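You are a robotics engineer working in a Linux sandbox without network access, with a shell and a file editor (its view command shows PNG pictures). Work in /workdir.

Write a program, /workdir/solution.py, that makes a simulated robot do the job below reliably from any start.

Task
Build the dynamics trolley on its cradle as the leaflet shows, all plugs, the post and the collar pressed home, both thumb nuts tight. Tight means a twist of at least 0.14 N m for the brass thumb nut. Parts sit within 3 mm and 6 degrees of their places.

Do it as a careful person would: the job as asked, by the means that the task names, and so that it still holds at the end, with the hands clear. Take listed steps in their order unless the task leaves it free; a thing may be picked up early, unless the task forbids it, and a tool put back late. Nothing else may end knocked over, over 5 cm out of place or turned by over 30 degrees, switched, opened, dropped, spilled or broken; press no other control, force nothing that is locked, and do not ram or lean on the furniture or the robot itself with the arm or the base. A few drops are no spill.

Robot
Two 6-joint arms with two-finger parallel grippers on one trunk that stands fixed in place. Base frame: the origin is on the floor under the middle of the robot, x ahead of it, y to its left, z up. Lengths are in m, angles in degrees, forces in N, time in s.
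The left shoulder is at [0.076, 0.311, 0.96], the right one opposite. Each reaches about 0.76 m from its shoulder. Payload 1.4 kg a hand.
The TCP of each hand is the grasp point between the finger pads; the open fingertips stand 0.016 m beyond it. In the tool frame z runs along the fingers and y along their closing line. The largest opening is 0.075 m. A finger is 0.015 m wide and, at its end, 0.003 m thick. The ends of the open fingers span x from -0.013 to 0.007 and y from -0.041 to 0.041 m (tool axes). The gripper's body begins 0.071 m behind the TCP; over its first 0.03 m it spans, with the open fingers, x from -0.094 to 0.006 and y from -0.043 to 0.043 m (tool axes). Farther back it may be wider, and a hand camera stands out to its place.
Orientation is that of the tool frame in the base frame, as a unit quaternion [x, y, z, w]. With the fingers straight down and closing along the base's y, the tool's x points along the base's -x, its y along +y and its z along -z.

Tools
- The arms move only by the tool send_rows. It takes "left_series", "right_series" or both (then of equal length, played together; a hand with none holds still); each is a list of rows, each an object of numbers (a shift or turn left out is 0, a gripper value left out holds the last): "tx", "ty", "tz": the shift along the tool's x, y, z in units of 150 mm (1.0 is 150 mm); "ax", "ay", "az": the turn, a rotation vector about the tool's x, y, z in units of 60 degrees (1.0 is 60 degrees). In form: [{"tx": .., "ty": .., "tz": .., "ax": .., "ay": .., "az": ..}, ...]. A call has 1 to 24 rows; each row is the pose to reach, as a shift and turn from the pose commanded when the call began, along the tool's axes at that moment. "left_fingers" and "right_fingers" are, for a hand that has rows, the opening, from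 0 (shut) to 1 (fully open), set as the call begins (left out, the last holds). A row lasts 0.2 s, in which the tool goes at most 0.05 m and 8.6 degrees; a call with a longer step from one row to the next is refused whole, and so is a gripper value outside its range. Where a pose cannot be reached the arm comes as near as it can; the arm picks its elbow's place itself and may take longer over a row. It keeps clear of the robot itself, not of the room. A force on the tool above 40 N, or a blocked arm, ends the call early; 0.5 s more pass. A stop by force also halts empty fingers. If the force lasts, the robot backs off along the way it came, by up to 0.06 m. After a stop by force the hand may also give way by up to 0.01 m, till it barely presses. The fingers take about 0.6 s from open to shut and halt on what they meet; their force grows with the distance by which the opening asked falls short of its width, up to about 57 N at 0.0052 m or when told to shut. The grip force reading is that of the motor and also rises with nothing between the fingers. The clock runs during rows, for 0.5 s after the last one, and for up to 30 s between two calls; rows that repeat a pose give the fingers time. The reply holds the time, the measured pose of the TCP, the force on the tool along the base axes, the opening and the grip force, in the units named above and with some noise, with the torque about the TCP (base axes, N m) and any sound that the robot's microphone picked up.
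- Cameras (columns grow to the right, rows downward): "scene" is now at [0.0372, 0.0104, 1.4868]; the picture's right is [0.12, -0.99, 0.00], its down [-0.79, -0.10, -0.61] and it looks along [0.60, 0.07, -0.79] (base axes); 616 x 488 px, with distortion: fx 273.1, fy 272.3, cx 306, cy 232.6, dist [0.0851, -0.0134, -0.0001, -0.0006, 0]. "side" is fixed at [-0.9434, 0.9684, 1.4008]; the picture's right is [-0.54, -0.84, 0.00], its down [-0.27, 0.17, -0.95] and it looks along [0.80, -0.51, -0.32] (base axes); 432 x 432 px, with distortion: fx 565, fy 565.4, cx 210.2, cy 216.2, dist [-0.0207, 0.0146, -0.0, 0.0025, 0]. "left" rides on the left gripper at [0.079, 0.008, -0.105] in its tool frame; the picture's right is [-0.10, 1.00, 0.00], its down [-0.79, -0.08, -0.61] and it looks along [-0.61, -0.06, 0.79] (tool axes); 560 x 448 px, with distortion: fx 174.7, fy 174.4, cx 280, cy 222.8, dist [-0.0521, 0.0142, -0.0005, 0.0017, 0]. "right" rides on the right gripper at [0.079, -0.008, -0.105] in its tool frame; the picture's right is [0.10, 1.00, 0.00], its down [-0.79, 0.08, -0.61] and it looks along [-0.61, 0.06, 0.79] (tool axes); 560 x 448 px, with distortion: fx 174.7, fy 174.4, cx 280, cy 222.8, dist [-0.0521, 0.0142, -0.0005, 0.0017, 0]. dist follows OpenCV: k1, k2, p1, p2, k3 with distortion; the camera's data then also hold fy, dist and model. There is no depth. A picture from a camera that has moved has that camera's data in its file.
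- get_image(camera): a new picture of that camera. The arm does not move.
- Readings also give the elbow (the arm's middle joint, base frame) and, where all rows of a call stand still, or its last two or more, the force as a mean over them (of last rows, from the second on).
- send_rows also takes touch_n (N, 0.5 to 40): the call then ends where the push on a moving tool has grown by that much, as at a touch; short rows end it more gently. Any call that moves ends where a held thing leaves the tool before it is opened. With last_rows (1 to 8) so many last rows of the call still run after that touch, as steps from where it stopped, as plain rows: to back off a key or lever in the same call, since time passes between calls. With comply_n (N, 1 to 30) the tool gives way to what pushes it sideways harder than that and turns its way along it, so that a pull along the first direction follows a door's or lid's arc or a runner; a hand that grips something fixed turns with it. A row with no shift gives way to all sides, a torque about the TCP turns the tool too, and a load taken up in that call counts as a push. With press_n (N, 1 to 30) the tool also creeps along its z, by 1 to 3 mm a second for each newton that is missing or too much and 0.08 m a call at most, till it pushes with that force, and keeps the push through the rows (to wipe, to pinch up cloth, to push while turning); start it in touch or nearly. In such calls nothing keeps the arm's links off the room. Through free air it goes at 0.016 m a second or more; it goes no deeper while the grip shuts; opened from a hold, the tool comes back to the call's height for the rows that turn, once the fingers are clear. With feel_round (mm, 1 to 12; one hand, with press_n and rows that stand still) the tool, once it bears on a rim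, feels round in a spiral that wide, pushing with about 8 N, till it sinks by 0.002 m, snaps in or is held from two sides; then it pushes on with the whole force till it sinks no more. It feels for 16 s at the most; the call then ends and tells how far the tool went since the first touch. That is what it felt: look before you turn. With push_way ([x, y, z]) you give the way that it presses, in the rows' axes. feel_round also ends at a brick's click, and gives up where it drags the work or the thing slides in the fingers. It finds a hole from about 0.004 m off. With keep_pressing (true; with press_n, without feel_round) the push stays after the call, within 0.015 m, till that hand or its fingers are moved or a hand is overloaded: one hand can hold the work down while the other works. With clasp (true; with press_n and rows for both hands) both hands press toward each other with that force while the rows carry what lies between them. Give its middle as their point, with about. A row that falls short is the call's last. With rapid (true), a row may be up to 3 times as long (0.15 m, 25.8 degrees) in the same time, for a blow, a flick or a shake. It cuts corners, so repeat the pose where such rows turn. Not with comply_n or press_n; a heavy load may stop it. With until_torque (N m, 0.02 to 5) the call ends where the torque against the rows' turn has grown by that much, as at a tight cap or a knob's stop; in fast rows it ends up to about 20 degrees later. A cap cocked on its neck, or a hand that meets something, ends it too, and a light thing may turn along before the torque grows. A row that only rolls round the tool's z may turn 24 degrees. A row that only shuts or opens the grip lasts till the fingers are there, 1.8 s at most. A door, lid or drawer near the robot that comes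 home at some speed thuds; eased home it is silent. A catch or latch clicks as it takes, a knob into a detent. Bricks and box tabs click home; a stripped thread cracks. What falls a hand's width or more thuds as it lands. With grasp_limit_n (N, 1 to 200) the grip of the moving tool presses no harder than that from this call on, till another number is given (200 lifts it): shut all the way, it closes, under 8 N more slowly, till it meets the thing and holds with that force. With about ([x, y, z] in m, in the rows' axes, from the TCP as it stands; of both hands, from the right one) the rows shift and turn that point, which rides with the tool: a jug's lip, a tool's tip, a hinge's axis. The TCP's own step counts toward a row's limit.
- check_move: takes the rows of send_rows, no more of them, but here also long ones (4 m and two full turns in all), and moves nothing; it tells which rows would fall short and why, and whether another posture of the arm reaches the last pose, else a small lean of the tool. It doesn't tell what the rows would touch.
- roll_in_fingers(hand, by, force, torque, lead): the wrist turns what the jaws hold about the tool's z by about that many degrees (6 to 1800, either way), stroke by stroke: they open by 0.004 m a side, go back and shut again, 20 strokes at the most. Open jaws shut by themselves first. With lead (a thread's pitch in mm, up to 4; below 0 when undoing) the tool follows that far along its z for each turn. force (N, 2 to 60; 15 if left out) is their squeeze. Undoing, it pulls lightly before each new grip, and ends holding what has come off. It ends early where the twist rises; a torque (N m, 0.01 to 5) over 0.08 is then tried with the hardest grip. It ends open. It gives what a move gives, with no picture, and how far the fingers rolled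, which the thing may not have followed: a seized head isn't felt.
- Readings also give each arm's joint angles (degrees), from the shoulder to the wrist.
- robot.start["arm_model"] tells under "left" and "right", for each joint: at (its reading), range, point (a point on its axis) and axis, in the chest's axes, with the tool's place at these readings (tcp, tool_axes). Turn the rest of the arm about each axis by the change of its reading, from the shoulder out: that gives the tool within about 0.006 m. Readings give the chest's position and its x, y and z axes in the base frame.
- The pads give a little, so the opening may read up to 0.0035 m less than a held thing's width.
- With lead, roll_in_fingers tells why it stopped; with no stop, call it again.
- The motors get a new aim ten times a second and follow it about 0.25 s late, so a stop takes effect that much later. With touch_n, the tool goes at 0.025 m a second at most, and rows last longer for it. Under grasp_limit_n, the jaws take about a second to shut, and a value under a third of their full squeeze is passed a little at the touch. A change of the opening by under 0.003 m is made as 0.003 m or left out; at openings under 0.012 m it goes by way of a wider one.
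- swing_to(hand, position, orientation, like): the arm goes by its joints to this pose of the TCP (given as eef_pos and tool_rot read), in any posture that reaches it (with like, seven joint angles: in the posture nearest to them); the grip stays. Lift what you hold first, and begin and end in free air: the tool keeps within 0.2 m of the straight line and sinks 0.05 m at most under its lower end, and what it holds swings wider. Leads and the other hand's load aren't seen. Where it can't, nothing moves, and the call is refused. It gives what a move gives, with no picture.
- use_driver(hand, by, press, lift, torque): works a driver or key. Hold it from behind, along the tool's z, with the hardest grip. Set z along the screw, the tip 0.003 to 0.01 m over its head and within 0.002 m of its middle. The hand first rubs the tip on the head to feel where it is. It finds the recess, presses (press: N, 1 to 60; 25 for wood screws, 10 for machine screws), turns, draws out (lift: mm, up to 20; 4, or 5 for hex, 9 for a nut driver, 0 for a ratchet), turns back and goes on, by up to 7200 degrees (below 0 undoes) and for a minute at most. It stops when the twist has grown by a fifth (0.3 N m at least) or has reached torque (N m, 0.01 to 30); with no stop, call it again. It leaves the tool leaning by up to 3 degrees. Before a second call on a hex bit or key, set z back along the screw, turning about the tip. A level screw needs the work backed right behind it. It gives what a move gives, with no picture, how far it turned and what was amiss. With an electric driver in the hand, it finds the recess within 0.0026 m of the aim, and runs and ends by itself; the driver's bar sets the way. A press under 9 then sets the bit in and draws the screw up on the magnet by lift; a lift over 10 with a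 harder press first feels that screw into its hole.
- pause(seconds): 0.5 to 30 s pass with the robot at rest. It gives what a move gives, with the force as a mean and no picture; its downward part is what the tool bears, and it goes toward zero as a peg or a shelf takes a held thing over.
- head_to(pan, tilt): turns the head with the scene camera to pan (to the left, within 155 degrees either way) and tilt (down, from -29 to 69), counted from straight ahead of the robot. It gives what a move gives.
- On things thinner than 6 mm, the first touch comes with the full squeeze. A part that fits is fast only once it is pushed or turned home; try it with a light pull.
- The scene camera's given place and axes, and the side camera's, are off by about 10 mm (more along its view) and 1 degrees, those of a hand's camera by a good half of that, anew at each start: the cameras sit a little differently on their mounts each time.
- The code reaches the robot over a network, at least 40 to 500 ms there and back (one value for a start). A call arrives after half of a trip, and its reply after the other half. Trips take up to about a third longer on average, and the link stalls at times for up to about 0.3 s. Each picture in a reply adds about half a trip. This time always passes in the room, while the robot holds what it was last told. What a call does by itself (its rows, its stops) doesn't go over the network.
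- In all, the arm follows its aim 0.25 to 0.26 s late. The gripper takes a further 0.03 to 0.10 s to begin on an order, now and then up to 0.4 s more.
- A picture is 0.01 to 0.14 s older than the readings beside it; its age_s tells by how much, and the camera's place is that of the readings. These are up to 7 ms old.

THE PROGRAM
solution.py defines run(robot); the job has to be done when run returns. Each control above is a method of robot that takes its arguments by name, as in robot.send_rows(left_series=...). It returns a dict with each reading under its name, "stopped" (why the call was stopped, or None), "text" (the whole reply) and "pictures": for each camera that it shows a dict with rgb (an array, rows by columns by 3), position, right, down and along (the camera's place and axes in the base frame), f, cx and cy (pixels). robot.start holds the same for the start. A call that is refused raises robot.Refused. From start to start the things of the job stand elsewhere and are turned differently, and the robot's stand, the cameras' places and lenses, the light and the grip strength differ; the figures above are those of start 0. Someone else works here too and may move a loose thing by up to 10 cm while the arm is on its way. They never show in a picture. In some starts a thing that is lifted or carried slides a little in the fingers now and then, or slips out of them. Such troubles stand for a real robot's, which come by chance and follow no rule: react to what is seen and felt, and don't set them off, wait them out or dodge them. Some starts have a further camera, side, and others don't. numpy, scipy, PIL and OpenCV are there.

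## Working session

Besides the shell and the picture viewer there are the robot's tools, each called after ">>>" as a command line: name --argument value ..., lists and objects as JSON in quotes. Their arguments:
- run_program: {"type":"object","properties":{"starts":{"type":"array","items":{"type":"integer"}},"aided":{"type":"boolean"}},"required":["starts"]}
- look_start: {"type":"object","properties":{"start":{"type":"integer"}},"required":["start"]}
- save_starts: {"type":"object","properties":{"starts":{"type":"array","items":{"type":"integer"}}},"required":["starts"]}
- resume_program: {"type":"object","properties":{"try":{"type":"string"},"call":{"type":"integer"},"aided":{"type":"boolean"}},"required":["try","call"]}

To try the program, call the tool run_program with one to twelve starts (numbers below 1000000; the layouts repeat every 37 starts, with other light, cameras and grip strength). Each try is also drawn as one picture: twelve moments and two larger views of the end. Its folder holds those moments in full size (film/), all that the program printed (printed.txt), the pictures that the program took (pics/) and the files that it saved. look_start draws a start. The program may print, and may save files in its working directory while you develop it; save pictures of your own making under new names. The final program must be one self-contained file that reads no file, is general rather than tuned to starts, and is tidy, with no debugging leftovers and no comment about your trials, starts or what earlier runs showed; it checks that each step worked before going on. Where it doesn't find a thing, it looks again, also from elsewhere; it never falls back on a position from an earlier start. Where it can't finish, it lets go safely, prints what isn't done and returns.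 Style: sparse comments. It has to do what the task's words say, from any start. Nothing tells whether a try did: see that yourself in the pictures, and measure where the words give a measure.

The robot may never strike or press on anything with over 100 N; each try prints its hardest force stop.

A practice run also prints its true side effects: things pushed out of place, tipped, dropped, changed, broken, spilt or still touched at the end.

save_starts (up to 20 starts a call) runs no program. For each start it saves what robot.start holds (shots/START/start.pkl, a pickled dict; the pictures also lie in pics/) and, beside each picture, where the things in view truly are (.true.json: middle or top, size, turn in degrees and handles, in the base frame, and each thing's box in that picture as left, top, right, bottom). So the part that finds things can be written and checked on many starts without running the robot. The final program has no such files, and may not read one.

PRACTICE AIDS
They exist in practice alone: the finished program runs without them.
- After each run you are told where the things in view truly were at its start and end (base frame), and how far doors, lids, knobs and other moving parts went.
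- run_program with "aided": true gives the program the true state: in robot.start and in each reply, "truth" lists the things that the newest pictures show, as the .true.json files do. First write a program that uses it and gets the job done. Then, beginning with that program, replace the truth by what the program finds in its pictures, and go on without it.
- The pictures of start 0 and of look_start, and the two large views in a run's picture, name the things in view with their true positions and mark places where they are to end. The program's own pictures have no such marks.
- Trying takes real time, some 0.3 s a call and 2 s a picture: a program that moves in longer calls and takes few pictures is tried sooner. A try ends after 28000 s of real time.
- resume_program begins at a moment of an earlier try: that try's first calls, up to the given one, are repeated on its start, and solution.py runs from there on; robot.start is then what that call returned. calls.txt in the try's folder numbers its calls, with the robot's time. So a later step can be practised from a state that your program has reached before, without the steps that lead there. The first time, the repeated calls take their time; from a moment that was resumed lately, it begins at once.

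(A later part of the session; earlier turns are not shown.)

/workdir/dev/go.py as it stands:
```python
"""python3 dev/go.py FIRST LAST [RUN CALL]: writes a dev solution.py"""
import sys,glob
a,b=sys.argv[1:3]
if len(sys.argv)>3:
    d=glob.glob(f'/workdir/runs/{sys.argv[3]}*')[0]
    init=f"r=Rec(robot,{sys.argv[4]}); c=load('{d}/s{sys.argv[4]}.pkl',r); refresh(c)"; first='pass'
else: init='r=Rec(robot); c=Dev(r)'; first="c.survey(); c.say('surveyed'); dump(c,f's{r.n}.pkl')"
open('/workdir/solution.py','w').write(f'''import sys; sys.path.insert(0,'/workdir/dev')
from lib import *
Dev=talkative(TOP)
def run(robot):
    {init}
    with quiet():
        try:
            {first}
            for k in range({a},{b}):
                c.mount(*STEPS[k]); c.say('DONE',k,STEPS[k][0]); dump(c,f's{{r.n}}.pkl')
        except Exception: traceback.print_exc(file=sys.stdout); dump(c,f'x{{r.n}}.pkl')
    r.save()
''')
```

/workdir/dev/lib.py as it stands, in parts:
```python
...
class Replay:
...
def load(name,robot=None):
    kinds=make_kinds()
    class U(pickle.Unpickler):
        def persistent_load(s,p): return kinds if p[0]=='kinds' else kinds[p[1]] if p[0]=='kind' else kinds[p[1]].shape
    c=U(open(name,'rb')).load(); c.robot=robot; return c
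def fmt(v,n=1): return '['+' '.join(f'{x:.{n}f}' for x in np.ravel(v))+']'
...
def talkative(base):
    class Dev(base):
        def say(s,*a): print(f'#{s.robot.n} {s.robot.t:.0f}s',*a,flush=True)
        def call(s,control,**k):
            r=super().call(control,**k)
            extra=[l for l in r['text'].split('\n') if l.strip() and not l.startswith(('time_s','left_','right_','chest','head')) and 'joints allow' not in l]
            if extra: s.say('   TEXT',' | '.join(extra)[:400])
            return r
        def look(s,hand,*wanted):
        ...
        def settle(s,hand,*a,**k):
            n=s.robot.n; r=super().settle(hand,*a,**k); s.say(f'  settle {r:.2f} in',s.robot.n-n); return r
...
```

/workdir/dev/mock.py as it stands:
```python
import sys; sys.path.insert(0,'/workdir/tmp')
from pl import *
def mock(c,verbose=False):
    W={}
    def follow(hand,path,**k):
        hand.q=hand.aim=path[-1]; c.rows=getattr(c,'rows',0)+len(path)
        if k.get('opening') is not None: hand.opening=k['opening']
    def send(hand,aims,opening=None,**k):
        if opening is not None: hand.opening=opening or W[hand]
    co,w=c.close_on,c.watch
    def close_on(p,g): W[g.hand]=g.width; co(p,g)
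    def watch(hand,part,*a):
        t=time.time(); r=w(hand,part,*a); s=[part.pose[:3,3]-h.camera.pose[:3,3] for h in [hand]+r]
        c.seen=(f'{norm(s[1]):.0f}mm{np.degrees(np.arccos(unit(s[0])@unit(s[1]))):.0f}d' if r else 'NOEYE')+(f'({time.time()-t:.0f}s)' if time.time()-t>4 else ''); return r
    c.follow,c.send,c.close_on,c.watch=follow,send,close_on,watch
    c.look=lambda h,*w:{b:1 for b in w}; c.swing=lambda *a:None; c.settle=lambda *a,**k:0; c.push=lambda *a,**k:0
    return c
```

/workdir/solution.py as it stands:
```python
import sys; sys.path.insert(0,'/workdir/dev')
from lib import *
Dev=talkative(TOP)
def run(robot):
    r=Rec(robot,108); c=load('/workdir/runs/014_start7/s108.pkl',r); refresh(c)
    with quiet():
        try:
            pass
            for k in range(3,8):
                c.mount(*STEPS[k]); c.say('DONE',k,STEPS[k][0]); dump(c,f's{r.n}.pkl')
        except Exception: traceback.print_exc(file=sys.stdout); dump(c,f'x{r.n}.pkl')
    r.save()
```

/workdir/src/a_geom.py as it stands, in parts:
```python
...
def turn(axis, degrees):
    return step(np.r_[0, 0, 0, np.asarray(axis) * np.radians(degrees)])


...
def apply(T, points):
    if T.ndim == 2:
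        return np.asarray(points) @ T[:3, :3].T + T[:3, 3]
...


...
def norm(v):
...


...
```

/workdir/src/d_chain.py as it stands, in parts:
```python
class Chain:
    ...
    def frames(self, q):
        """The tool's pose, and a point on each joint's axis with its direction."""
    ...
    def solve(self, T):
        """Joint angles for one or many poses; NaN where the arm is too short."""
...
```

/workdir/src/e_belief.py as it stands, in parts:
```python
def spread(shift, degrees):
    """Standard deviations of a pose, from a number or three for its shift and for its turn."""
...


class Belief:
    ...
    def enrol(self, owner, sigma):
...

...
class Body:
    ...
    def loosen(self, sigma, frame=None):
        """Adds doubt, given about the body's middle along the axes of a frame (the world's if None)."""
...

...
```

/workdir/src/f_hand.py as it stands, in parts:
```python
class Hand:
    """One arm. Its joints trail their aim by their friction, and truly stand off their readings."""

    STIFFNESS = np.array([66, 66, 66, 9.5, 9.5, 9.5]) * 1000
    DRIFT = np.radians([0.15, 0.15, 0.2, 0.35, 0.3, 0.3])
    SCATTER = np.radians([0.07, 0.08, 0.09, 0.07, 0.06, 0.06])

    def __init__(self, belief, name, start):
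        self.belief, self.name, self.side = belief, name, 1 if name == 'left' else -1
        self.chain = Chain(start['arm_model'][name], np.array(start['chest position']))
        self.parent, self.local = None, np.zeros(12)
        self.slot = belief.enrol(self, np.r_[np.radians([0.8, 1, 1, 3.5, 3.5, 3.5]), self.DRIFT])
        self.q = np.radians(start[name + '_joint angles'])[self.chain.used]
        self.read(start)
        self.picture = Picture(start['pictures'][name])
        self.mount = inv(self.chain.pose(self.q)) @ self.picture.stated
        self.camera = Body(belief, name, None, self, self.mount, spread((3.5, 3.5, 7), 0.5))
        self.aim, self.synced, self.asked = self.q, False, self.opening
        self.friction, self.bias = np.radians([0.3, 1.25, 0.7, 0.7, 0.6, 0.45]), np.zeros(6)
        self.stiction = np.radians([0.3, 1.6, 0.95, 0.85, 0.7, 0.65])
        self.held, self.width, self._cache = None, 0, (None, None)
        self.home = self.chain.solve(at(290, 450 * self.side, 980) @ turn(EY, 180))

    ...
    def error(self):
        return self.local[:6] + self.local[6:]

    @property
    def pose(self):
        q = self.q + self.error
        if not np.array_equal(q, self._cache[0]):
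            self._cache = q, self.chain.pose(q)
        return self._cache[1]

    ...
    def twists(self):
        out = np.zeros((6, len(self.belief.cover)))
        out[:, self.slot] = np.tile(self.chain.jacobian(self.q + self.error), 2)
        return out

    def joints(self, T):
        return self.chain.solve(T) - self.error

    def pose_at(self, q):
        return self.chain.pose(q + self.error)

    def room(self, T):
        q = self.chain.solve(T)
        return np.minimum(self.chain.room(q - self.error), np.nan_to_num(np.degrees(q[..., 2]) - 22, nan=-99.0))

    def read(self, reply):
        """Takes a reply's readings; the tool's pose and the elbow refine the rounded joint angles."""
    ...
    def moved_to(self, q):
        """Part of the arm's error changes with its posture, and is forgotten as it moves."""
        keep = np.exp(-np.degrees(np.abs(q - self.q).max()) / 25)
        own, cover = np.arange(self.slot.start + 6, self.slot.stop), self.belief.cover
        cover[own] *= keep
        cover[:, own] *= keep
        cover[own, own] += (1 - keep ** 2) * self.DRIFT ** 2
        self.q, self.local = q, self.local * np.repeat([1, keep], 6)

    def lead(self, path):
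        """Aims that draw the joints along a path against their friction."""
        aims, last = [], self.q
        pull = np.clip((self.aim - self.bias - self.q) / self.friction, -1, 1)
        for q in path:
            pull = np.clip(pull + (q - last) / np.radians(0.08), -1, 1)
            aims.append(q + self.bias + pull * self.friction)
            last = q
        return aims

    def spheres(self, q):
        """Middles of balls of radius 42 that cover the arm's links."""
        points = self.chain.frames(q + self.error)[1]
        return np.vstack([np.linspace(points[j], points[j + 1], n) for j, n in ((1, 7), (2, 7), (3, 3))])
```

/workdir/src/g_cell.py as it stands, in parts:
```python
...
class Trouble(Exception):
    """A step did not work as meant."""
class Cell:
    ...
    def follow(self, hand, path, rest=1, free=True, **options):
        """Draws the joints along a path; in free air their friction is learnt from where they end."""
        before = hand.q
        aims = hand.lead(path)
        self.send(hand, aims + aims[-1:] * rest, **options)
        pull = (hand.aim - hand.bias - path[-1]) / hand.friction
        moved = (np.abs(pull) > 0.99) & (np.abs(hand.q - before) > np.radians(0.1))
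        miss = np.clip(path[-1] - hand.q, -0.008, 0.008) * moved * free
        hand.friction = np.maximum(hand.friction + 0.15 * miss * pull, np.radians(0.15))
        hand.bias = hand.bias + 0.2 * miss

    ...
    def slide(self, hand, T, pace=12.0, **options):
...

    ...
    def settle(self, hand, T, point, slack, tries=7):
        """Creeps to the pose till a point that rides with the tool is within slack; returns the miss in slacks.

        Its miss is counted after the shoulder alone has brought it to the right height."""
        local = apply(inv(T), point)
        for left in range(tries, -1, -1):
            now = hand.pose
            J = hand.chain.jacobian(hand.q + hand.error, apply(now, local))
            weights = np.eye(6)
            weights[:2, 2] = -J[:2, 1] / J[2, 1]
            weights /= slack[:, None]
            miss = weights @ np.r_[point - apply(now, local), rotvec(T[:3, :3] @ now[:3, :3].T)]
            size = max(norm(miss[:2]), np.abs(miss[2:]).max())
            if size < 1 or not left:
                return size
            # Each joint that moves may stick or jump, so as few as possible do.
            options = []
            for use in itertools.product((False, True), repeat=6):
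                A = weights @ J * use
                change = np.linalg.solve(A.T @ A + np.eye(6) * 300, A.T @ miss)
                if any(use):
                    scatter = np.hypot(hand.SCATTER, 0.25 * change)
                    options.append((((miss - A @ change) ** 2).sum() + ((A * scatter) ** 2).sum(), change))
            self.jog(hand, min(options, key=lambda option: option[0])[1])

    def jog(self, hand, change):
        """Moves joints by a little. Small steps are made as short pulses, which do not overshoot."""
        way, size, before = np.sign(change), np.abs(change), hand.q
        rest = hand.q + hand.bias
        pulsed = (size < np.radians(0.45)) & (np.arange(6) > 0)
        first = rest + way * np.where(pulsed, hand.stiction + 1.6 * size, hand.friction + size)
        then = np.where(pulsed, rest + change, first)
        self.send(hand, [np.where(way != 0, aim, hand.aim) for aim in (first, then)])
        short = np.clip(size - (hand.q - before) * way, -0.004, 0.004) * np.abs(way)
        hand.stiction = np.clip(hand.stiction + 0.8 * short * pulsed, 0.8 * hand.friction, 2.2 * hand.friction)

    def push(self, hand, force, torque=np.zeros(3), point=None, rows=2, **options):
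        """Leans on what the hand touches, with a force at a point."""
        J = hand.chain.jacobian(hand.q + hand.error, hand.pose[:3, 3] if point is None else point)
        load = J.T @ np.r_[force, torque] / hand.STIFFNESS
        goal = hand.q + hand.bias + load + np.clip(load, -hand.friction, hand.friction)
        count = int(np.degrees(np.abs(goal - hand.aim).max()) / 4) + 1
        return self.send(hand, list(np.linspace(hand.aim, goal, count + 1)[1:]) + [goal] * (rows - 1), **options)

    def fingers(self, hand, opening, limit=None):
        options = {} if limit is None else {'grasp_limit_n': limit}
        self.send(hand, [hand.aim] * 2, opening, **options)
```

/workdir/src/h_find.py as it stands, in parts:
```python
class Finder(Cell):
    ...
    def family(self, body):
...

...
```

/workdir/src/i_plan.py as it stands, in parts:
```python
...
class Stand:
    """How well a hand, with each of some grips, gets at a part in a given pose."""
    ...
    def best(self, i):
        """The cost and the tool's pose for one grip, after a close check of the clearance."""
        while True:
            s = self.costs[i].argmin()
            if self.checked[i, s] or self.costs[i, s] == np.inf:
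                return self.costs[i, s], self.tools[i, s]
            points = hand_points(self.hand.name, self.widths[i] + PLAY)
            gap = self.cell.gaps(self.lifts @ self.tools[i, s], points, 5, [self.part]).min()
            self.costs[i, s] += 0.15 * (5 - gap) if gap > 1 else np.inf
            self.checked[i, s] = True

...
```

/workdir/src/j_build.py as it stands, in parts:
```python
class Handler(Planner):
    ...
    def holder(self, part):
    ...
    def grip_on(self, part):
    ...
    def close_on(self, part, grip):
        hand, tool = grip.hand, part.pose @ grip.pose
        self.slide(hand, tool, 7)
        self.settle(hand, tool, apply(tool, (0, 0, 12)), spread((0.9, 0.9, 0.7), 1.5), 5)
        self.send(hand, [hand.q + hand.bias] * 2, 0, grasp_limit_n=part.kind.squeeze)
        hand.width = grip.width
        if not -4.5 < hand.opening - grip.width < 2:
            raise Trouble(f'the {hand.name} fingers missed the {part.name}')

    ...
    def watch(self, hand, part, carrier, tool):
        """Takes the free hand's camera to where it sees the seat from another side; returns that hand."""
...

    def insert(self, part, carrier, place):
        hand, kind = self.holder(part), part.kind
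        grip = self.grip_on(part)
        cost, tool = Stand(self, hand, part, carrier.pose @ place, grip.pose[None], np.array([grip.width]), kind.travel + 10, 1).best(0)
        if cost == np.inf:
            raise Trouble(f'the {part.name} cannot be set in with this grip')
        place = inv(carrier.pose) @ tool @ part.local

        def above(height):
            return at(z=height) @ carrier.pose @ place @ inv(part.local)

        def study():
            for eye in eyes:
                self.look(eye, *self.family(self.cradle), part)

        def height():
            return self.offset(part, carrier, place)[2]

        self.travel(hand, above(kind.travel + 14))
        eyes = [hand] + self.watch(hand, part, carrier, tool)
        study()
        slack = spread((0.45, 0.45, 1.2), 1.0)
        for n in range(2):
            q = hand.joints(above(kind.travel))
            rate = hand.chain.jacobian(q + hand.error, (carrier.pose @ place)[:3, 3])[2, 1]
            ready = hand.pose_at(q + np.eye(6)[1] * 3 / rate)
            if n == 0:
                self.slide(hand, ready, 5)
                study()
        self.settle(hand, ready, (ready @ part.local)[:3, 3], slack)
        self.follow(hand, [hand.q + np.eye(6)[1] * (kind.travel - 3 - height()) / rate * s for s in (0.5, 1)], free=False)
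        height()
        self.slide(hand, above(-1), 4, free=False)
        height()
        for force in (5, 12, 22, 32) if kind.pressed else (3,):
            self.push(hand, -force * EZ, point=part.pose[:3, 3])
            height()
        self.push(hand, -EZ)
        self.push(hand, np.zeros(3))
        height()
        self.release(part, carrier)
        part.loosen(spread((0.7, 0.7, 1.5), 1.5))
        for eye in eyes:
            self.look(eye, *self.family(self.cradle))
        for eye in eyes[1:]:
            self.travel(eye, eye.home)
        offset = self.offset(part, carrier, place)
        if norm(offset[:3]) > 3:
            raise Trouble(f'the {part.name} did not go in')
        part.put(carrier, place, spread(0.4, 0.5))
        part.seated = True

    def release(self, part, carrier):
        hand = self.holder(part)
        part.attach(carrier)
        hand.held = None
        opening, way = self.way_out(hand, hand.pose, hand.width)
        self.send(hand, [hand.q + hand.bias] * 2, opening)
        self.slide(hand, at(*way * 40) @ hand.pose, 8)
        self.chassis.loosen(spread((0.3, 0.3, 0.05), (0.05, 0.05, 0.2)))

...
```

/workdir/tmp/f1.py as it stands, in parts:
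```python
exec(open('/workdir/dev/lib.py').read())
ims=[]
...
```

View /workdir/tmp/a.png

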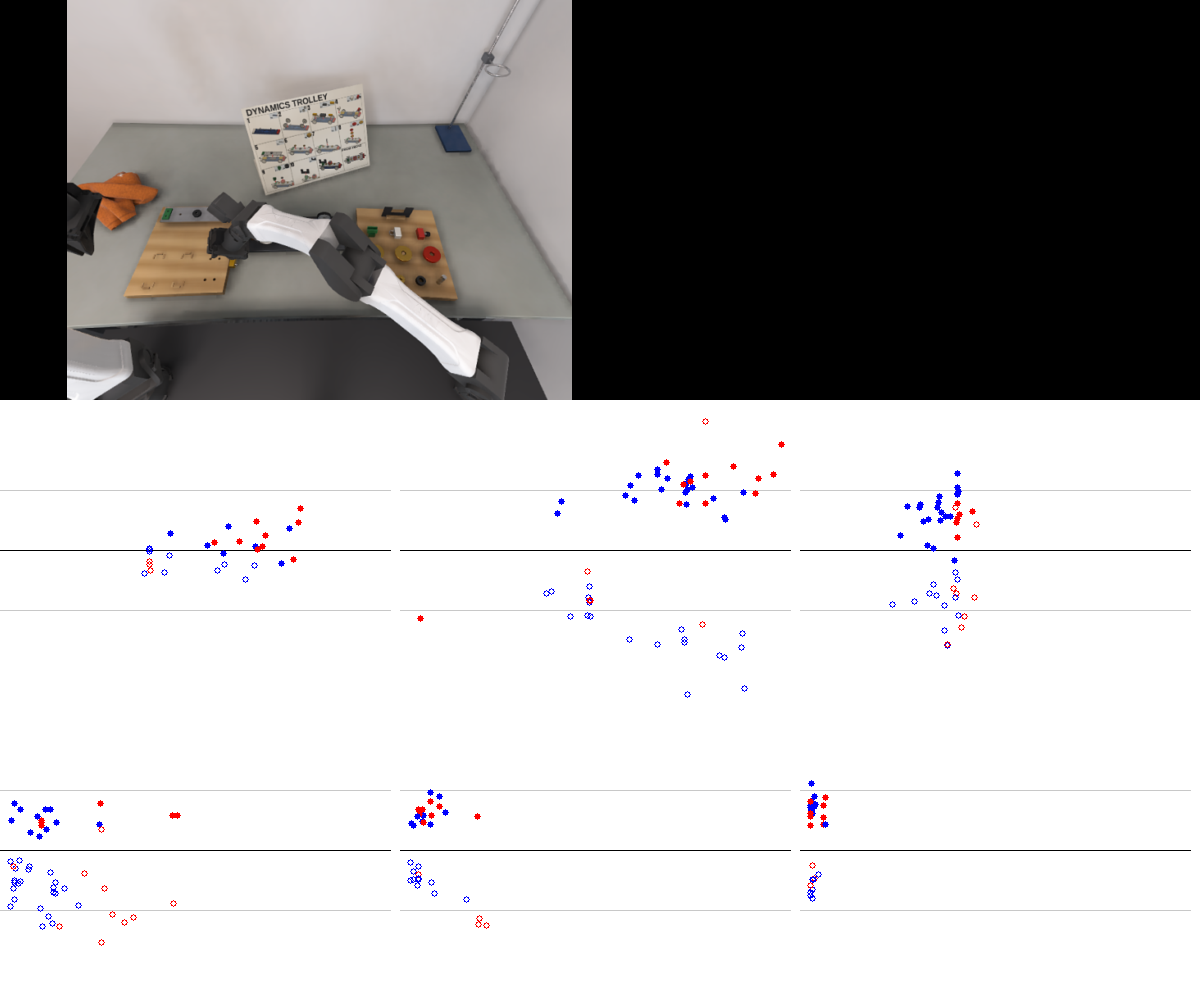

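```bash
cd /workdir
python3 - <<'E'
import pickle
st,log=pickle.load(open('/workdir/runs/015_start7/log.pkl','rb'))
r=[x for x in log if x[0]==171][0][3]; print([k for k in r]); print(r.get('heard'))
s=open('src/f_hand.py').read()
def rep(a,b):
    global s
    assert a in s,a
    s=s.replace(a,b)
rep('''"""One arm. Its joints trail their aim by their friction, and truly stand off their readings."""''','''"""One arm. Its joints trail their aim by their friction, and they and its base truly stand off their readings."""''')
rep("DRIFT = np.radians([0.15, 0.15, 0.2, 0.35, 0.3, 0.3])","DRIFT = np.radians([0.17, 0.17, 0.2, 0.4, 0.35, 0.3])")
rep("""        self.parent, self.local = None, np.zeros(12)
        self.slot = belief.enrol(self, np.r_[np.radians([0.8, 1, 1, 3.5, 3.5, 3.5]), self.DRIFT])
""","""        self.parent, self.local = None, np.zeros(15)
        self.slot = belief.enrol(self, np.r_[np.radians([0.6, 0.8, 0.8, 3.5, 3.5, 3.5]), self.DRIFT, 3.5, 3.5, 3.5])
        # The readings are about right at the fingertips in a middle posture, whatever the joints' errors.
        middle = at(380, 300 * self.side, 830) @ turn(EY, 180)
        self.shifts = np.c_[-self.chain.jacobian(self.chain.solve(middle), middle[:3, 3])[:3], np.zeros((3, 6)), np.eye(3)]
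""")
rep("""        self.friction, self.bias = np.radians([0.3, 1.25, 0.7, 0.7, 0.6, 0.45]), np.zeros(6)
        self.stiction = np.radians([0.3, 1.6, 0.95, 0.85, 0.7, 0.65])
""","""        self.drag, self.bias = np.radians([0.28, 0.25, 0.15, 0.42, 0.45, 0.5]), np.zeros(6)
        self.stiction = np.radians([0, 0.35, 0.25, 0.15, 0.1, 0.2])
""")
rep("self.local[:6] + self.local[6:]\n","self.local[:6] + self.local[6:12]\n\n    @property\n    def base(self):\n        return at(*self.shifts @ self.local)\n")
rep("""        q = self.q + self.error
        if not np.array_equal(q, self._cache[0]):
            self._cache = q, self.chain.pose(q)
""","""        key = np.r_[self.q, self.local]
        if not np.array_equal(key, self._cache[0]):
            self._cache = key, self.pose_at(self.q)
""")
rep("""        out[:, self.slot] = np.tile(self.chain.jacobian(self.q + self.error), 2)
        return out
""","""        out[:, self.slot] = np.c_[np.tile(self.jacobian(np.zeros(3)), 2), np.eye(6, 3) @ self.shifts[:, 12:]]
        out[:3, self.slot.start:self.slot.start + 6] += self.shifts[:, :6]
        return out

    def jacobian(self, point):
        return self.chain.jacobian(self.q + self.error, point - self.base[:3, 3])
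""")
rep("return self.chain.solve(T) - self.error","return self.chain.solve(inv(self.base) @ T) - self.error")
rep("return self.chain.pose(q + self.error)","return self.base @ self.chain.pose(q + self.error)")
rep("        q = self.chain.solve(T)\n","        q = self.chain.solve(inv(self.base) @ T)\n")
rep("np.arange(self.slot.start + 6, self.slot.stop)","self.slot.start + np.arange(6, 12)")
rep("np.repeat([1, keep], 6)","np.repeat([1, keep, 1], (6, 6, 3))")
rep("""    def lead(self, path):""","""    def friction(self, q):
        \"\"\"How far each joint trails its aim; that grows with the weight it bears.\"\"\"
        T, points, axes = self.chain.frames(q)
        middles = np.array([points[1:3].mean(0), points[2:4].mean(0), points[4], apply(T, (-30, 0, -100))])
        torques = (np.cross(middles - points[:, None], EZ) * axes[:, None]).sum(2)
        borne = np.arange(4) >= np.array([0, 0, 1, 2, 3, 3])[:, None]
        return self.drag + 0.12 * np.abs(torques * borne @ (9.8, 11.8, 7.8, 8.8)) / self.STIFFNESS * 0.92

    def lead(self, path):""")
rep("(self.aim - self.bias - self.q) / self.friction,","(self.aim - self.bias - self.q) / self.friction(self.q),")
rep("pull * self.friction)","pull * self.friction(q))")
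rep("points = self.chain.frames(q + self.error)[1]","points = apply(self.base, self.chain.frames(q + self.error)[1])")
s=s.replace("0.12 * np.abs(torques * borne @ (9.8, 11.8, 7.8, 8.8)) / self.STIFFNESS * 0.92","0.11 * np.abs(torques * borne @ (9.8, 11.8, 7.8, 8.8)) / self.STIFFNESS")
s=s.replace("""np.c_[np.tile(self.jacobian(np.zeros(3)), 2), np.eye(6, 3) @ self.shifts[:, 12:]]
        out[:3, self.slot.start:self.slot.start + 6] += self.shifts[:, :6]""","""np.c_[np.tile(self.jacobian(np.zeros(3)), 2), np.zeros((6, 3))] + np.eye(6, 3) @ self.shifts""")
open('src/f_hand.py','w').write(s)
s=open('src/g_cell.py').read()
rep("(hand.aim - hand.bias - path[-1]) / hand.friction\n","(hand.aim - hand.bias - path[-1]) / hand.friction(path[-1])\n")
rep("hand.friction = np.maximum(hand.friction + 0.15 * miss * pull, np.radians(0.15))","hand.drag = np.clip(hand.drag + 0.15 * miss * pull, 0.001, 0.02)")
rep("hand.chain.jacobian(hand.q + hand.error, apply(now, local))","hand.jacobian(apply(now, local))")
rep("np.where(pulsed, hand.stiction + 1.6 * size, hand.friction + size)","(hand.friction(hand.q) + np.where(pulsed, hand.stiction + 1.6 * size, size))")
rep("""        hand.stiction = np.clip(hand.stiction + 0.8 * short * pulsed, 0.8 * hand.friction, 2.2 * hand.friction)
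""","""        hand.stiction = np.clip(hand.stiction + 0.8 * short * pulsed, -0.003, 0.012)
        hand.drag = np.clip(hand.drag + 0.4 * short * ~pulsed * (short < 0.7 * size), 0.001, 0.02)
""")
rep("J = hand.chain.jacobian(hand.q + hand.error, hand.pose[:3, 3] if point is None else point)","J = hand.jacobian(hand.pose[:3, 3] if point is None else point)")
rep("np.clip(load, -hand.friction, hand.friction)","np.sign(load) * np.minimum(np.abs(load), hand.friction(hand.q))")
s=s[:s.index("\n    def fingers(")]
open('src/g_cell.py','w').write(s)
s=open('src/j_build.py').read()
rep("hand.chain.jacobian(q + hand.error, (carrier.pose @ place)[:3, 3])[2, 1]","hand.jacobian((carrier.pose @ place)[:3, 3])[2, 1]")
open('src/j_build.py','w').write(s)
E
python3 tmp/t2.py 2>&1| cut -c1-200 | tail -9;  cat tmp/o1.txt | grep -o '^[0-9]* \|[a-z ]*:[^|]*\(!!\|NOEYE\)[^|]*' | tr '\n' ' '
```

```text
['stopped', 'text', 'time_s', 'left_eef_pos', 'left_tool_rot', 'left_ft_force', 'left_ft_torque', 'left_opening', 'left_grasp_force', 'left_joint angles', 'left_elbow', 'right_eef_pos', 'right_tool_rot', 'right_ft_force', 'right_ft_torque', 'right_opening', 'right_grasp_force', 'right_joint angles', 'right_elbow', "right joints allow a turn about the tool's z of", 'chest position', 'chest axes', 'head pan, tilt', 'heard', 'truth', 'pictures']
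snap
8 l left 0.62 [0.0 0.0 0.0 0.0 0.0 0.0][0.60] [0.0 0.0 0.0 0.0 0.0 0.0][0.60] [440.3 67.2 740.0 -88.8] [394.6 381.2 739.8 -88.8] [388.1 -251.7 739.8 -91.7] [-12.7 -7.4 12.6][-0.4 0.2 0.2]
8 l board 0.55 [-0.1 -0.3 -0.3 -6.0 0.2 1.8][0.59] [0.0 0.0 0.0 0.0 0.0 0.0][0.60] [441.0 54.5 740.0 -89.5] [398.3 369.5 739.7 -89.7] [385.0 -264.0 739.8 -92.4] [-13.7 -14.5 13.5][-0.3 0.3 -0.5]
10 l left 0.86 [-0.1 -0.3 -0.3 -5.8 0.1 1.7][0.59] [0.0 0.0 0.0 0.0 0.0 0.0][0.60] [441.0 54.5 740.0 -89.5] [398.3 369.4 739.7 -89.7] [385.0 -264.0 739.7 -92.4] [-13.6 -14.5 13.4][-0.3 0.3 -0.5]
10 l cradle 0.74 [-0.2 -0.8 0.1 -5.6 0.2 1.2][0.47] [0.0 0.0 0.0 0.0 0.0 0.0][0.60] [440.1 53.1 740.3 -89.8] [398.9 368.3 739.9 -90.0] [382.6 -265.1 740.0 -92.7] [-15.2 -13.7 13.9][-0.3 0.3 -0.8]
13 r right 0.80 [-0.2 -0.8 0.1 -5.6 0.2 1.2][0.47] [0.0 0.0 0.0 0.0 0.0 0.0][0.60] [440.1 53.1 740.3 -89.8] [398.9 368.3 739.9 -90.0] [382.6 -265.1 740.0 -92.7] [-15.2 -13.7 13.9][-0.3 0.3 -0.8]
13 r board 0.72 [-0.1 -0.8 0.1 -5.6 0.2 1.2][0.42] [0.1 0.0 -0.0 0.3 -0.9 -3.7][0.58] [439.6 51.6 740.0 -89.9] [399.0 366.8 739.6 -90.1] [381.1 -266.6 739.7 -92.9] [-14.9 -14.5 13.0][-0.4 0.2 -0.9]
15 r right 0.80 [-0.1 -0.8 0.1 -5.6 0.2 1.2][0.42] [0.1 0.0 -0.0 0.3 -0.9 -3.8][0.58] [439.6 51.6 740.0 -89.9] [399.1 366.8 739.6 -90.1] [381.1 -266.6 739.7 -92.9] [-14.8 -14.5 13.0][-0.4 0.2 -0.9]
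15 r cradle 0.71 [-0.1 -0.8 0.1 -5.5 0.2 1.3][0.38] [-0.0 -0.7 0.0 1.4 -0.9 -4.2][0.39] [439.6 51.9 740.4 -89.9] [398.5 367.1 739.9 -90.0] [381.7 -266.5 740.0 -92.8] [-15.0 -15.0 13.6][-0.4 0.2 -0.8]
[ 0.  0. -1.] [0. 0. 1.]
1  3  4  5   whee:5L25 NOEYE  6  8  9  10  11  12  13  14  15  16   whee:20L50 !!the left arm has no free way@insert141<travel176  17  18  
```

```bash
cd /workdir && python3 - <<'E'
s=open('src/j_build.py').read()
def rep(a,b):
    global s
    assert a in s,a
    s=s.replace(a,b)
a=s.index("    def insert(self"); b=s.index("    def release(self")
s=s[:a]+'''    def insert(self, part, carrier, place):
        hand, kind = self.holder(part), part.kind
        grip = self.grip_on(part)
        cost, tool = Stand(self, hand, part, carrier.pose @ place, grip.pose[None], np.array([grip.width]), kind.travel + 10, 1).best(0)
        if cost == np.inf:
            raise Trouble(f'the {part.name} cannot be set in with this grip')
        place = inv(carrier.pose) @ tool @ part.local
        self.travel(hand, at(z=kind.travel + 14) @ tool)
        eyes = [hand] + self.watch(hand, part, carrier, tool)
        for aside in ((0, 0), (0, 0), (1, 0), (-1, 0), (0, 1), (0, -1)):
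            if self.enter(part, carrier, place, eyes, np.array(aside)):
                break
        else:
            raise Trouble(f'the {part.name} does not go in')
        snapped = self.press(hand, part.pose[:3, 3], 29 if kind.pressed else 3)
        self.offset(part, carrier, place)
        self.release(part, carrier)
        part.loosen(spread((0.7, 0.7, 1.5), 1.5))
        self.study(eyes)
        for eye in eyes[1:]:
            self.travel(eye, eye.home)
        offset = self.offset(part, carrier, place)
        if norm(offset[:3]) > 3:
            raise Trouble(f'the {part.name} did not go in')
        part.put(carrier, place, spread(0.4, 0.5))
        part.seated = True

    def study(self, eyes, *held):
        for eye in eyes:
            self.look(eye, *self.family(self.cradle), *held)

    def enter(self, part, carrier, place, eyes, aside):
        """Lines the part up over its seat and lowers it; returns whether it found its way in."""
        hand, travel = self.holder(part), part.kind.travel

        def above(height):
            return at(*aside, height) @ carrier.pose @ place @ inv(part.local)

        def height():
            return self.offset(part, carrier, place)[2]

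        shoulder = np.eye(6)[1] / hand.jacobian((carrier.pose @ place)[:3, 3])[2, 1]
        self.study(eyes, part)
        self.slide(hand, hand.pose_at(hand.joints(above(travel)) + 4 * shoulder), 5)
        self.study(eyes, part)
        ready = hand.pose_at(hand.joints(above(travel)) + 3.5 * shoulder)
        self.settle(hand, ready, (ready @ part.local)[:3, 3], spread((0.45, 0.45, 1.3), 1.0))
        self.follow(hand, [hand.q + shoulder * (travel - 2.5 - height()) * share for share in (0.5, 1)], free=False)
        self.slide(hand, above(max(height() - 7, -1)), 3, free=False)
        if height() > travel - 3:
            self.push(hand, -4 * EZ, point=part.pose[:3, 3])
        if height() > travel - 3:
            part.loosen(spread(0.3, 0.7))
            return False
        aside = 0 * aside
        self.slide(hand, above(-1), 5, free=False)
        height()
        return True

    def press(self, hand, point, most):
        """Pushes down ever harder till something snaps home; returns whether it did."""
        snapped = False
        for force in np.r_[np.arange(6, most - 2, 6), most]:
            snapped = 'snap' in self.push(hand, -force * EZ, point=point).get('heard', '')
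            if snapped:
                break
        for force in (1, 0):
            self.push(hand, -force * EZ, point=point)
        return snapped

'''+s[b:]
rep("""        self.settle(hand, tool, apply(tool, (0, 0, 12)), spread((0.9, 0.9, 0.7), 1.5), 5)
""","""        if self.settle(hand, tool, apply(tool, (0, 0, 12)), spread((0.9, 0.9, 0.8), 1.5), 5) > 4:
            raise Trouble(f'the {hand.name} fingers do not get to the {part.name}')
""")
open('src/j_build.py','w').write(s)
s=open('src/i_plan.py').read()
rep("self.costs[i, s] += 0.15 * (5 - gap) if gap > 1 else np.inf","self.costs[i, s] += 0.1 * (5 - gap) ** 2 if gap > 1 else np.inf")
open('src/i_plan.py','w').write(s)
s=open('dev/lib.py').read()
rep("            if extra: s.say('   TEXT',' | '.join(extra)[:400])","            if extra: s.say('   TEXT',' | '.join(extra)[:400],fmt(max((h.force for h in s.hands),key=norm)))")
open('dev/lib.py','w').write(s)
E
sed -i "s/c.push=lambda \*a,\*\*k:0/c.push=lambda *a,**k:{}/" dev/mock.py
python3 tmp/all.py 0 7 | cut -c1-300; python3 dev/go.py 0 8
```

```text
7 [440  50] whee:10L5 121mm107d | whee:5L5 142mm84d | ball:0Lx0 150mm65d | keep:40RxLy10 121mm110d | keep:50RzLy10 222mm95d | tow :40Ry40 127mm139d | buff:0Ry0 139mm98d | deck:0Ly0 262mm92d | nut:0L0 118mm63d | nut:0R0 148mm91d | post:20R20 151mm104d | bras:20R20 113mm114d | bras:20R20 124mm110d | r
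```

>>> run_program --starts '[7,2]' --aided true

```text
start 7: the program ran to its end; ended at 664 s after 397 calls; force stops 0; side effects: none; picture: runs/016_start7/film.png
truly, at the start (base frame, m): wheel set middle [0.323, 0.441, 0.785], turned -90.0 degrees; wheel set middle [0.323, 0.363, 0.785], turned -90.0 degrees; ballast block middle [0.433, 0.425, 0.772], turned -90.0 degrees; trolley deck middle [0.498, 0.365, 0.779], turned -90.0 degrees; brass mass middle [0.359, -0.187, 0.776], turned 177.0 degrees; brass mass middle [0.355, -0.267, 0.776], turned 177.0 degrees; red mass middle [0.351, -0.347, 0.777], turned 177.0 degrees; timing card middle [0.49, -0.274, 0.789], turned -93.0 degrees; axle keeper middle [0.249, 0.23, 0.749], turned 123.0 degrees; brass thumb nut middle [0.284, -0.179, 0.769], turned 177.0 degrees; axle keeper middle [0.345, 0.223, 0.749], turned -169.0 degrees; brass thumb nut middle [0.281, -0.244, 0.769], turned 177.0 degrees; mass post middle [0.276, -0.348, 0.778], turned 177.0 degrees; grip collar middle [0.278, -0.298, 0.769], turned 177.0 degrees; card clip middle [0.429, -0.186, 0.773], turned -93.0 degrees; red buffer middle [0.421, -0.345, 0.766], turned -93.0 degrees
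truly, at the end (base frame, m): wheel set middle [0.438, -0.038, 0.786], turned 90.0 degrees; wheel set middle [0.438, 0.138, 0.786], turned 90.0 degrees; ballast block middle [0.438, 0.05, 0.789], turned -90.0 degrees; trolley deck middle [0.437, 0.049, 0.812], turned -90.0 degrees; brass mass middle [0.359, -0.187, 0.776], turned 177.0 degrees; brass mass middle [0.355, -0.267, 0.776], turned 177.0 degrees; red mass middle [0.351, -0.347, 0.777], turned 177.0 degrees; timing card middle [0.49, -0.274, 0.789], turned -93.0 degrees; brass thumb nut middle [0.284, -0.179, 0.769], turned 177.0 degrees; axle keeper middle [0.438, 0.138, 0.792], turned -90.0 degrees; brass thumb nut middle [0.281, -0.244, 0.769], turned 177.0 degrees; mass post middle [0.276, -0.348, 0.778], turned 177.0 degrees; grip collar middle [0.278, -0.298, 0.769], turned 177.0 degrees; card clip middle [0.429, -0.186, 0.773], turned -93.0 degrees; red buffer middle [0.437, -0.08, 0.796], turned -90.0 degrees; tow hitch middle [0.438, 0.179, 0.795], turned -90.0 degrees
#397 664s DONE 7 deck

start 2: the program ran to its end; ended at 189 s after 124 calls; force stops 0; side effects: tr wheels0 is still touched; picture: runs/016_start2/film.png
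truly, at the start (base frame, m): wheel set middle [0.524, 0.461, 0.785], turned -93.0 degrees; wheel set middle [0.519, 0.384, 0.785], turned -93.0 degrees; ballast block middle [0.632, 0.439, 0.772], turned -93.0 degrees; trolley deck middle [0.694, 0.375, 0.779], turned -93.0 degrees; brass mass middle [0.499, -0.173, 0.776], turned 176.0 degrees; brass mass middle [0.493, -0.253, 0.776], turned 176.0 degrees; red mass middle [0.488, -0.333, 0.777], turned 176.0 degrees; timing card middle [0.628, -0.262, 0.789], turned -94.0 degrees; axle keeper middle [0.484, 0.305, 0.764], turned -93.0 degrees; brass thumb nut middle [0.424, -0.163, 0.769], turned 176.0 degrees; axle keeper middle [0.544, 0.301, 0.764], turned -93.0 degrees; brass thumb nut middle [0.42, -0.228, 0.769], turned 176.0 degrees; mass post middle [0.413, -0.333, 0.778], turned 176.0 degrees; grip collar middle [0.416, -0.283, 0.769], turned 176.0 degrees; card clip middle [0.569, -0.173, 0.773], turned -94.0 degrees; red buffer middle [0.559, -0.332, 0.766], turned -94.0 degrees
truly, at the end (base frame, m): wheel set middle [0.604, 0.004, 0.814], turned 94.0 degrees; wheel set middle [0.519, 0.384, 0.785], turned -93.0 degrees; ballast block middle [0.632, 0.439, 0.772], turned -93.0 degrees; trolley deck middle [0.694, 0.375, 0.779], turned -93.0 degrees; brass mass middle [0.499, -0.173, 0.776], turned 176.0 degrees; brass mass middle [0.493, -0.253, 0.776], turned 176.0 degrees; red mass middle [0.488, -0.333, 0.777], turned 176.0 degrees; timing card middle [0.628, -0.262, 0.789], turned -94.0 degrees; axle keeper middle [0.484, 0.305, 0.764], turned -93.0 degrees; brass thumb nut middle [0.424, -0.163, 0.769], turned 176.0 degrees; axle keeper middle [0.544, 0.301, 0.764], turned -93.0 degrees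; brass thumb nut middle [0.42, -0.228, 0.769], turned 176.0 degrees; mass post middle [0.413, -0.333, 0.778], turned 176.0 degrees; grip collar middle [0.416, -0.283, 0.769], turned 176.0 degrees; card clip middle [0.569, -0.173, 0.773], turned -94.0 degrees; red buffer middle [0.559, -0.332, 0.766], turned -94.0 degrees
lib.Trouble: the wheel set does not go in
```

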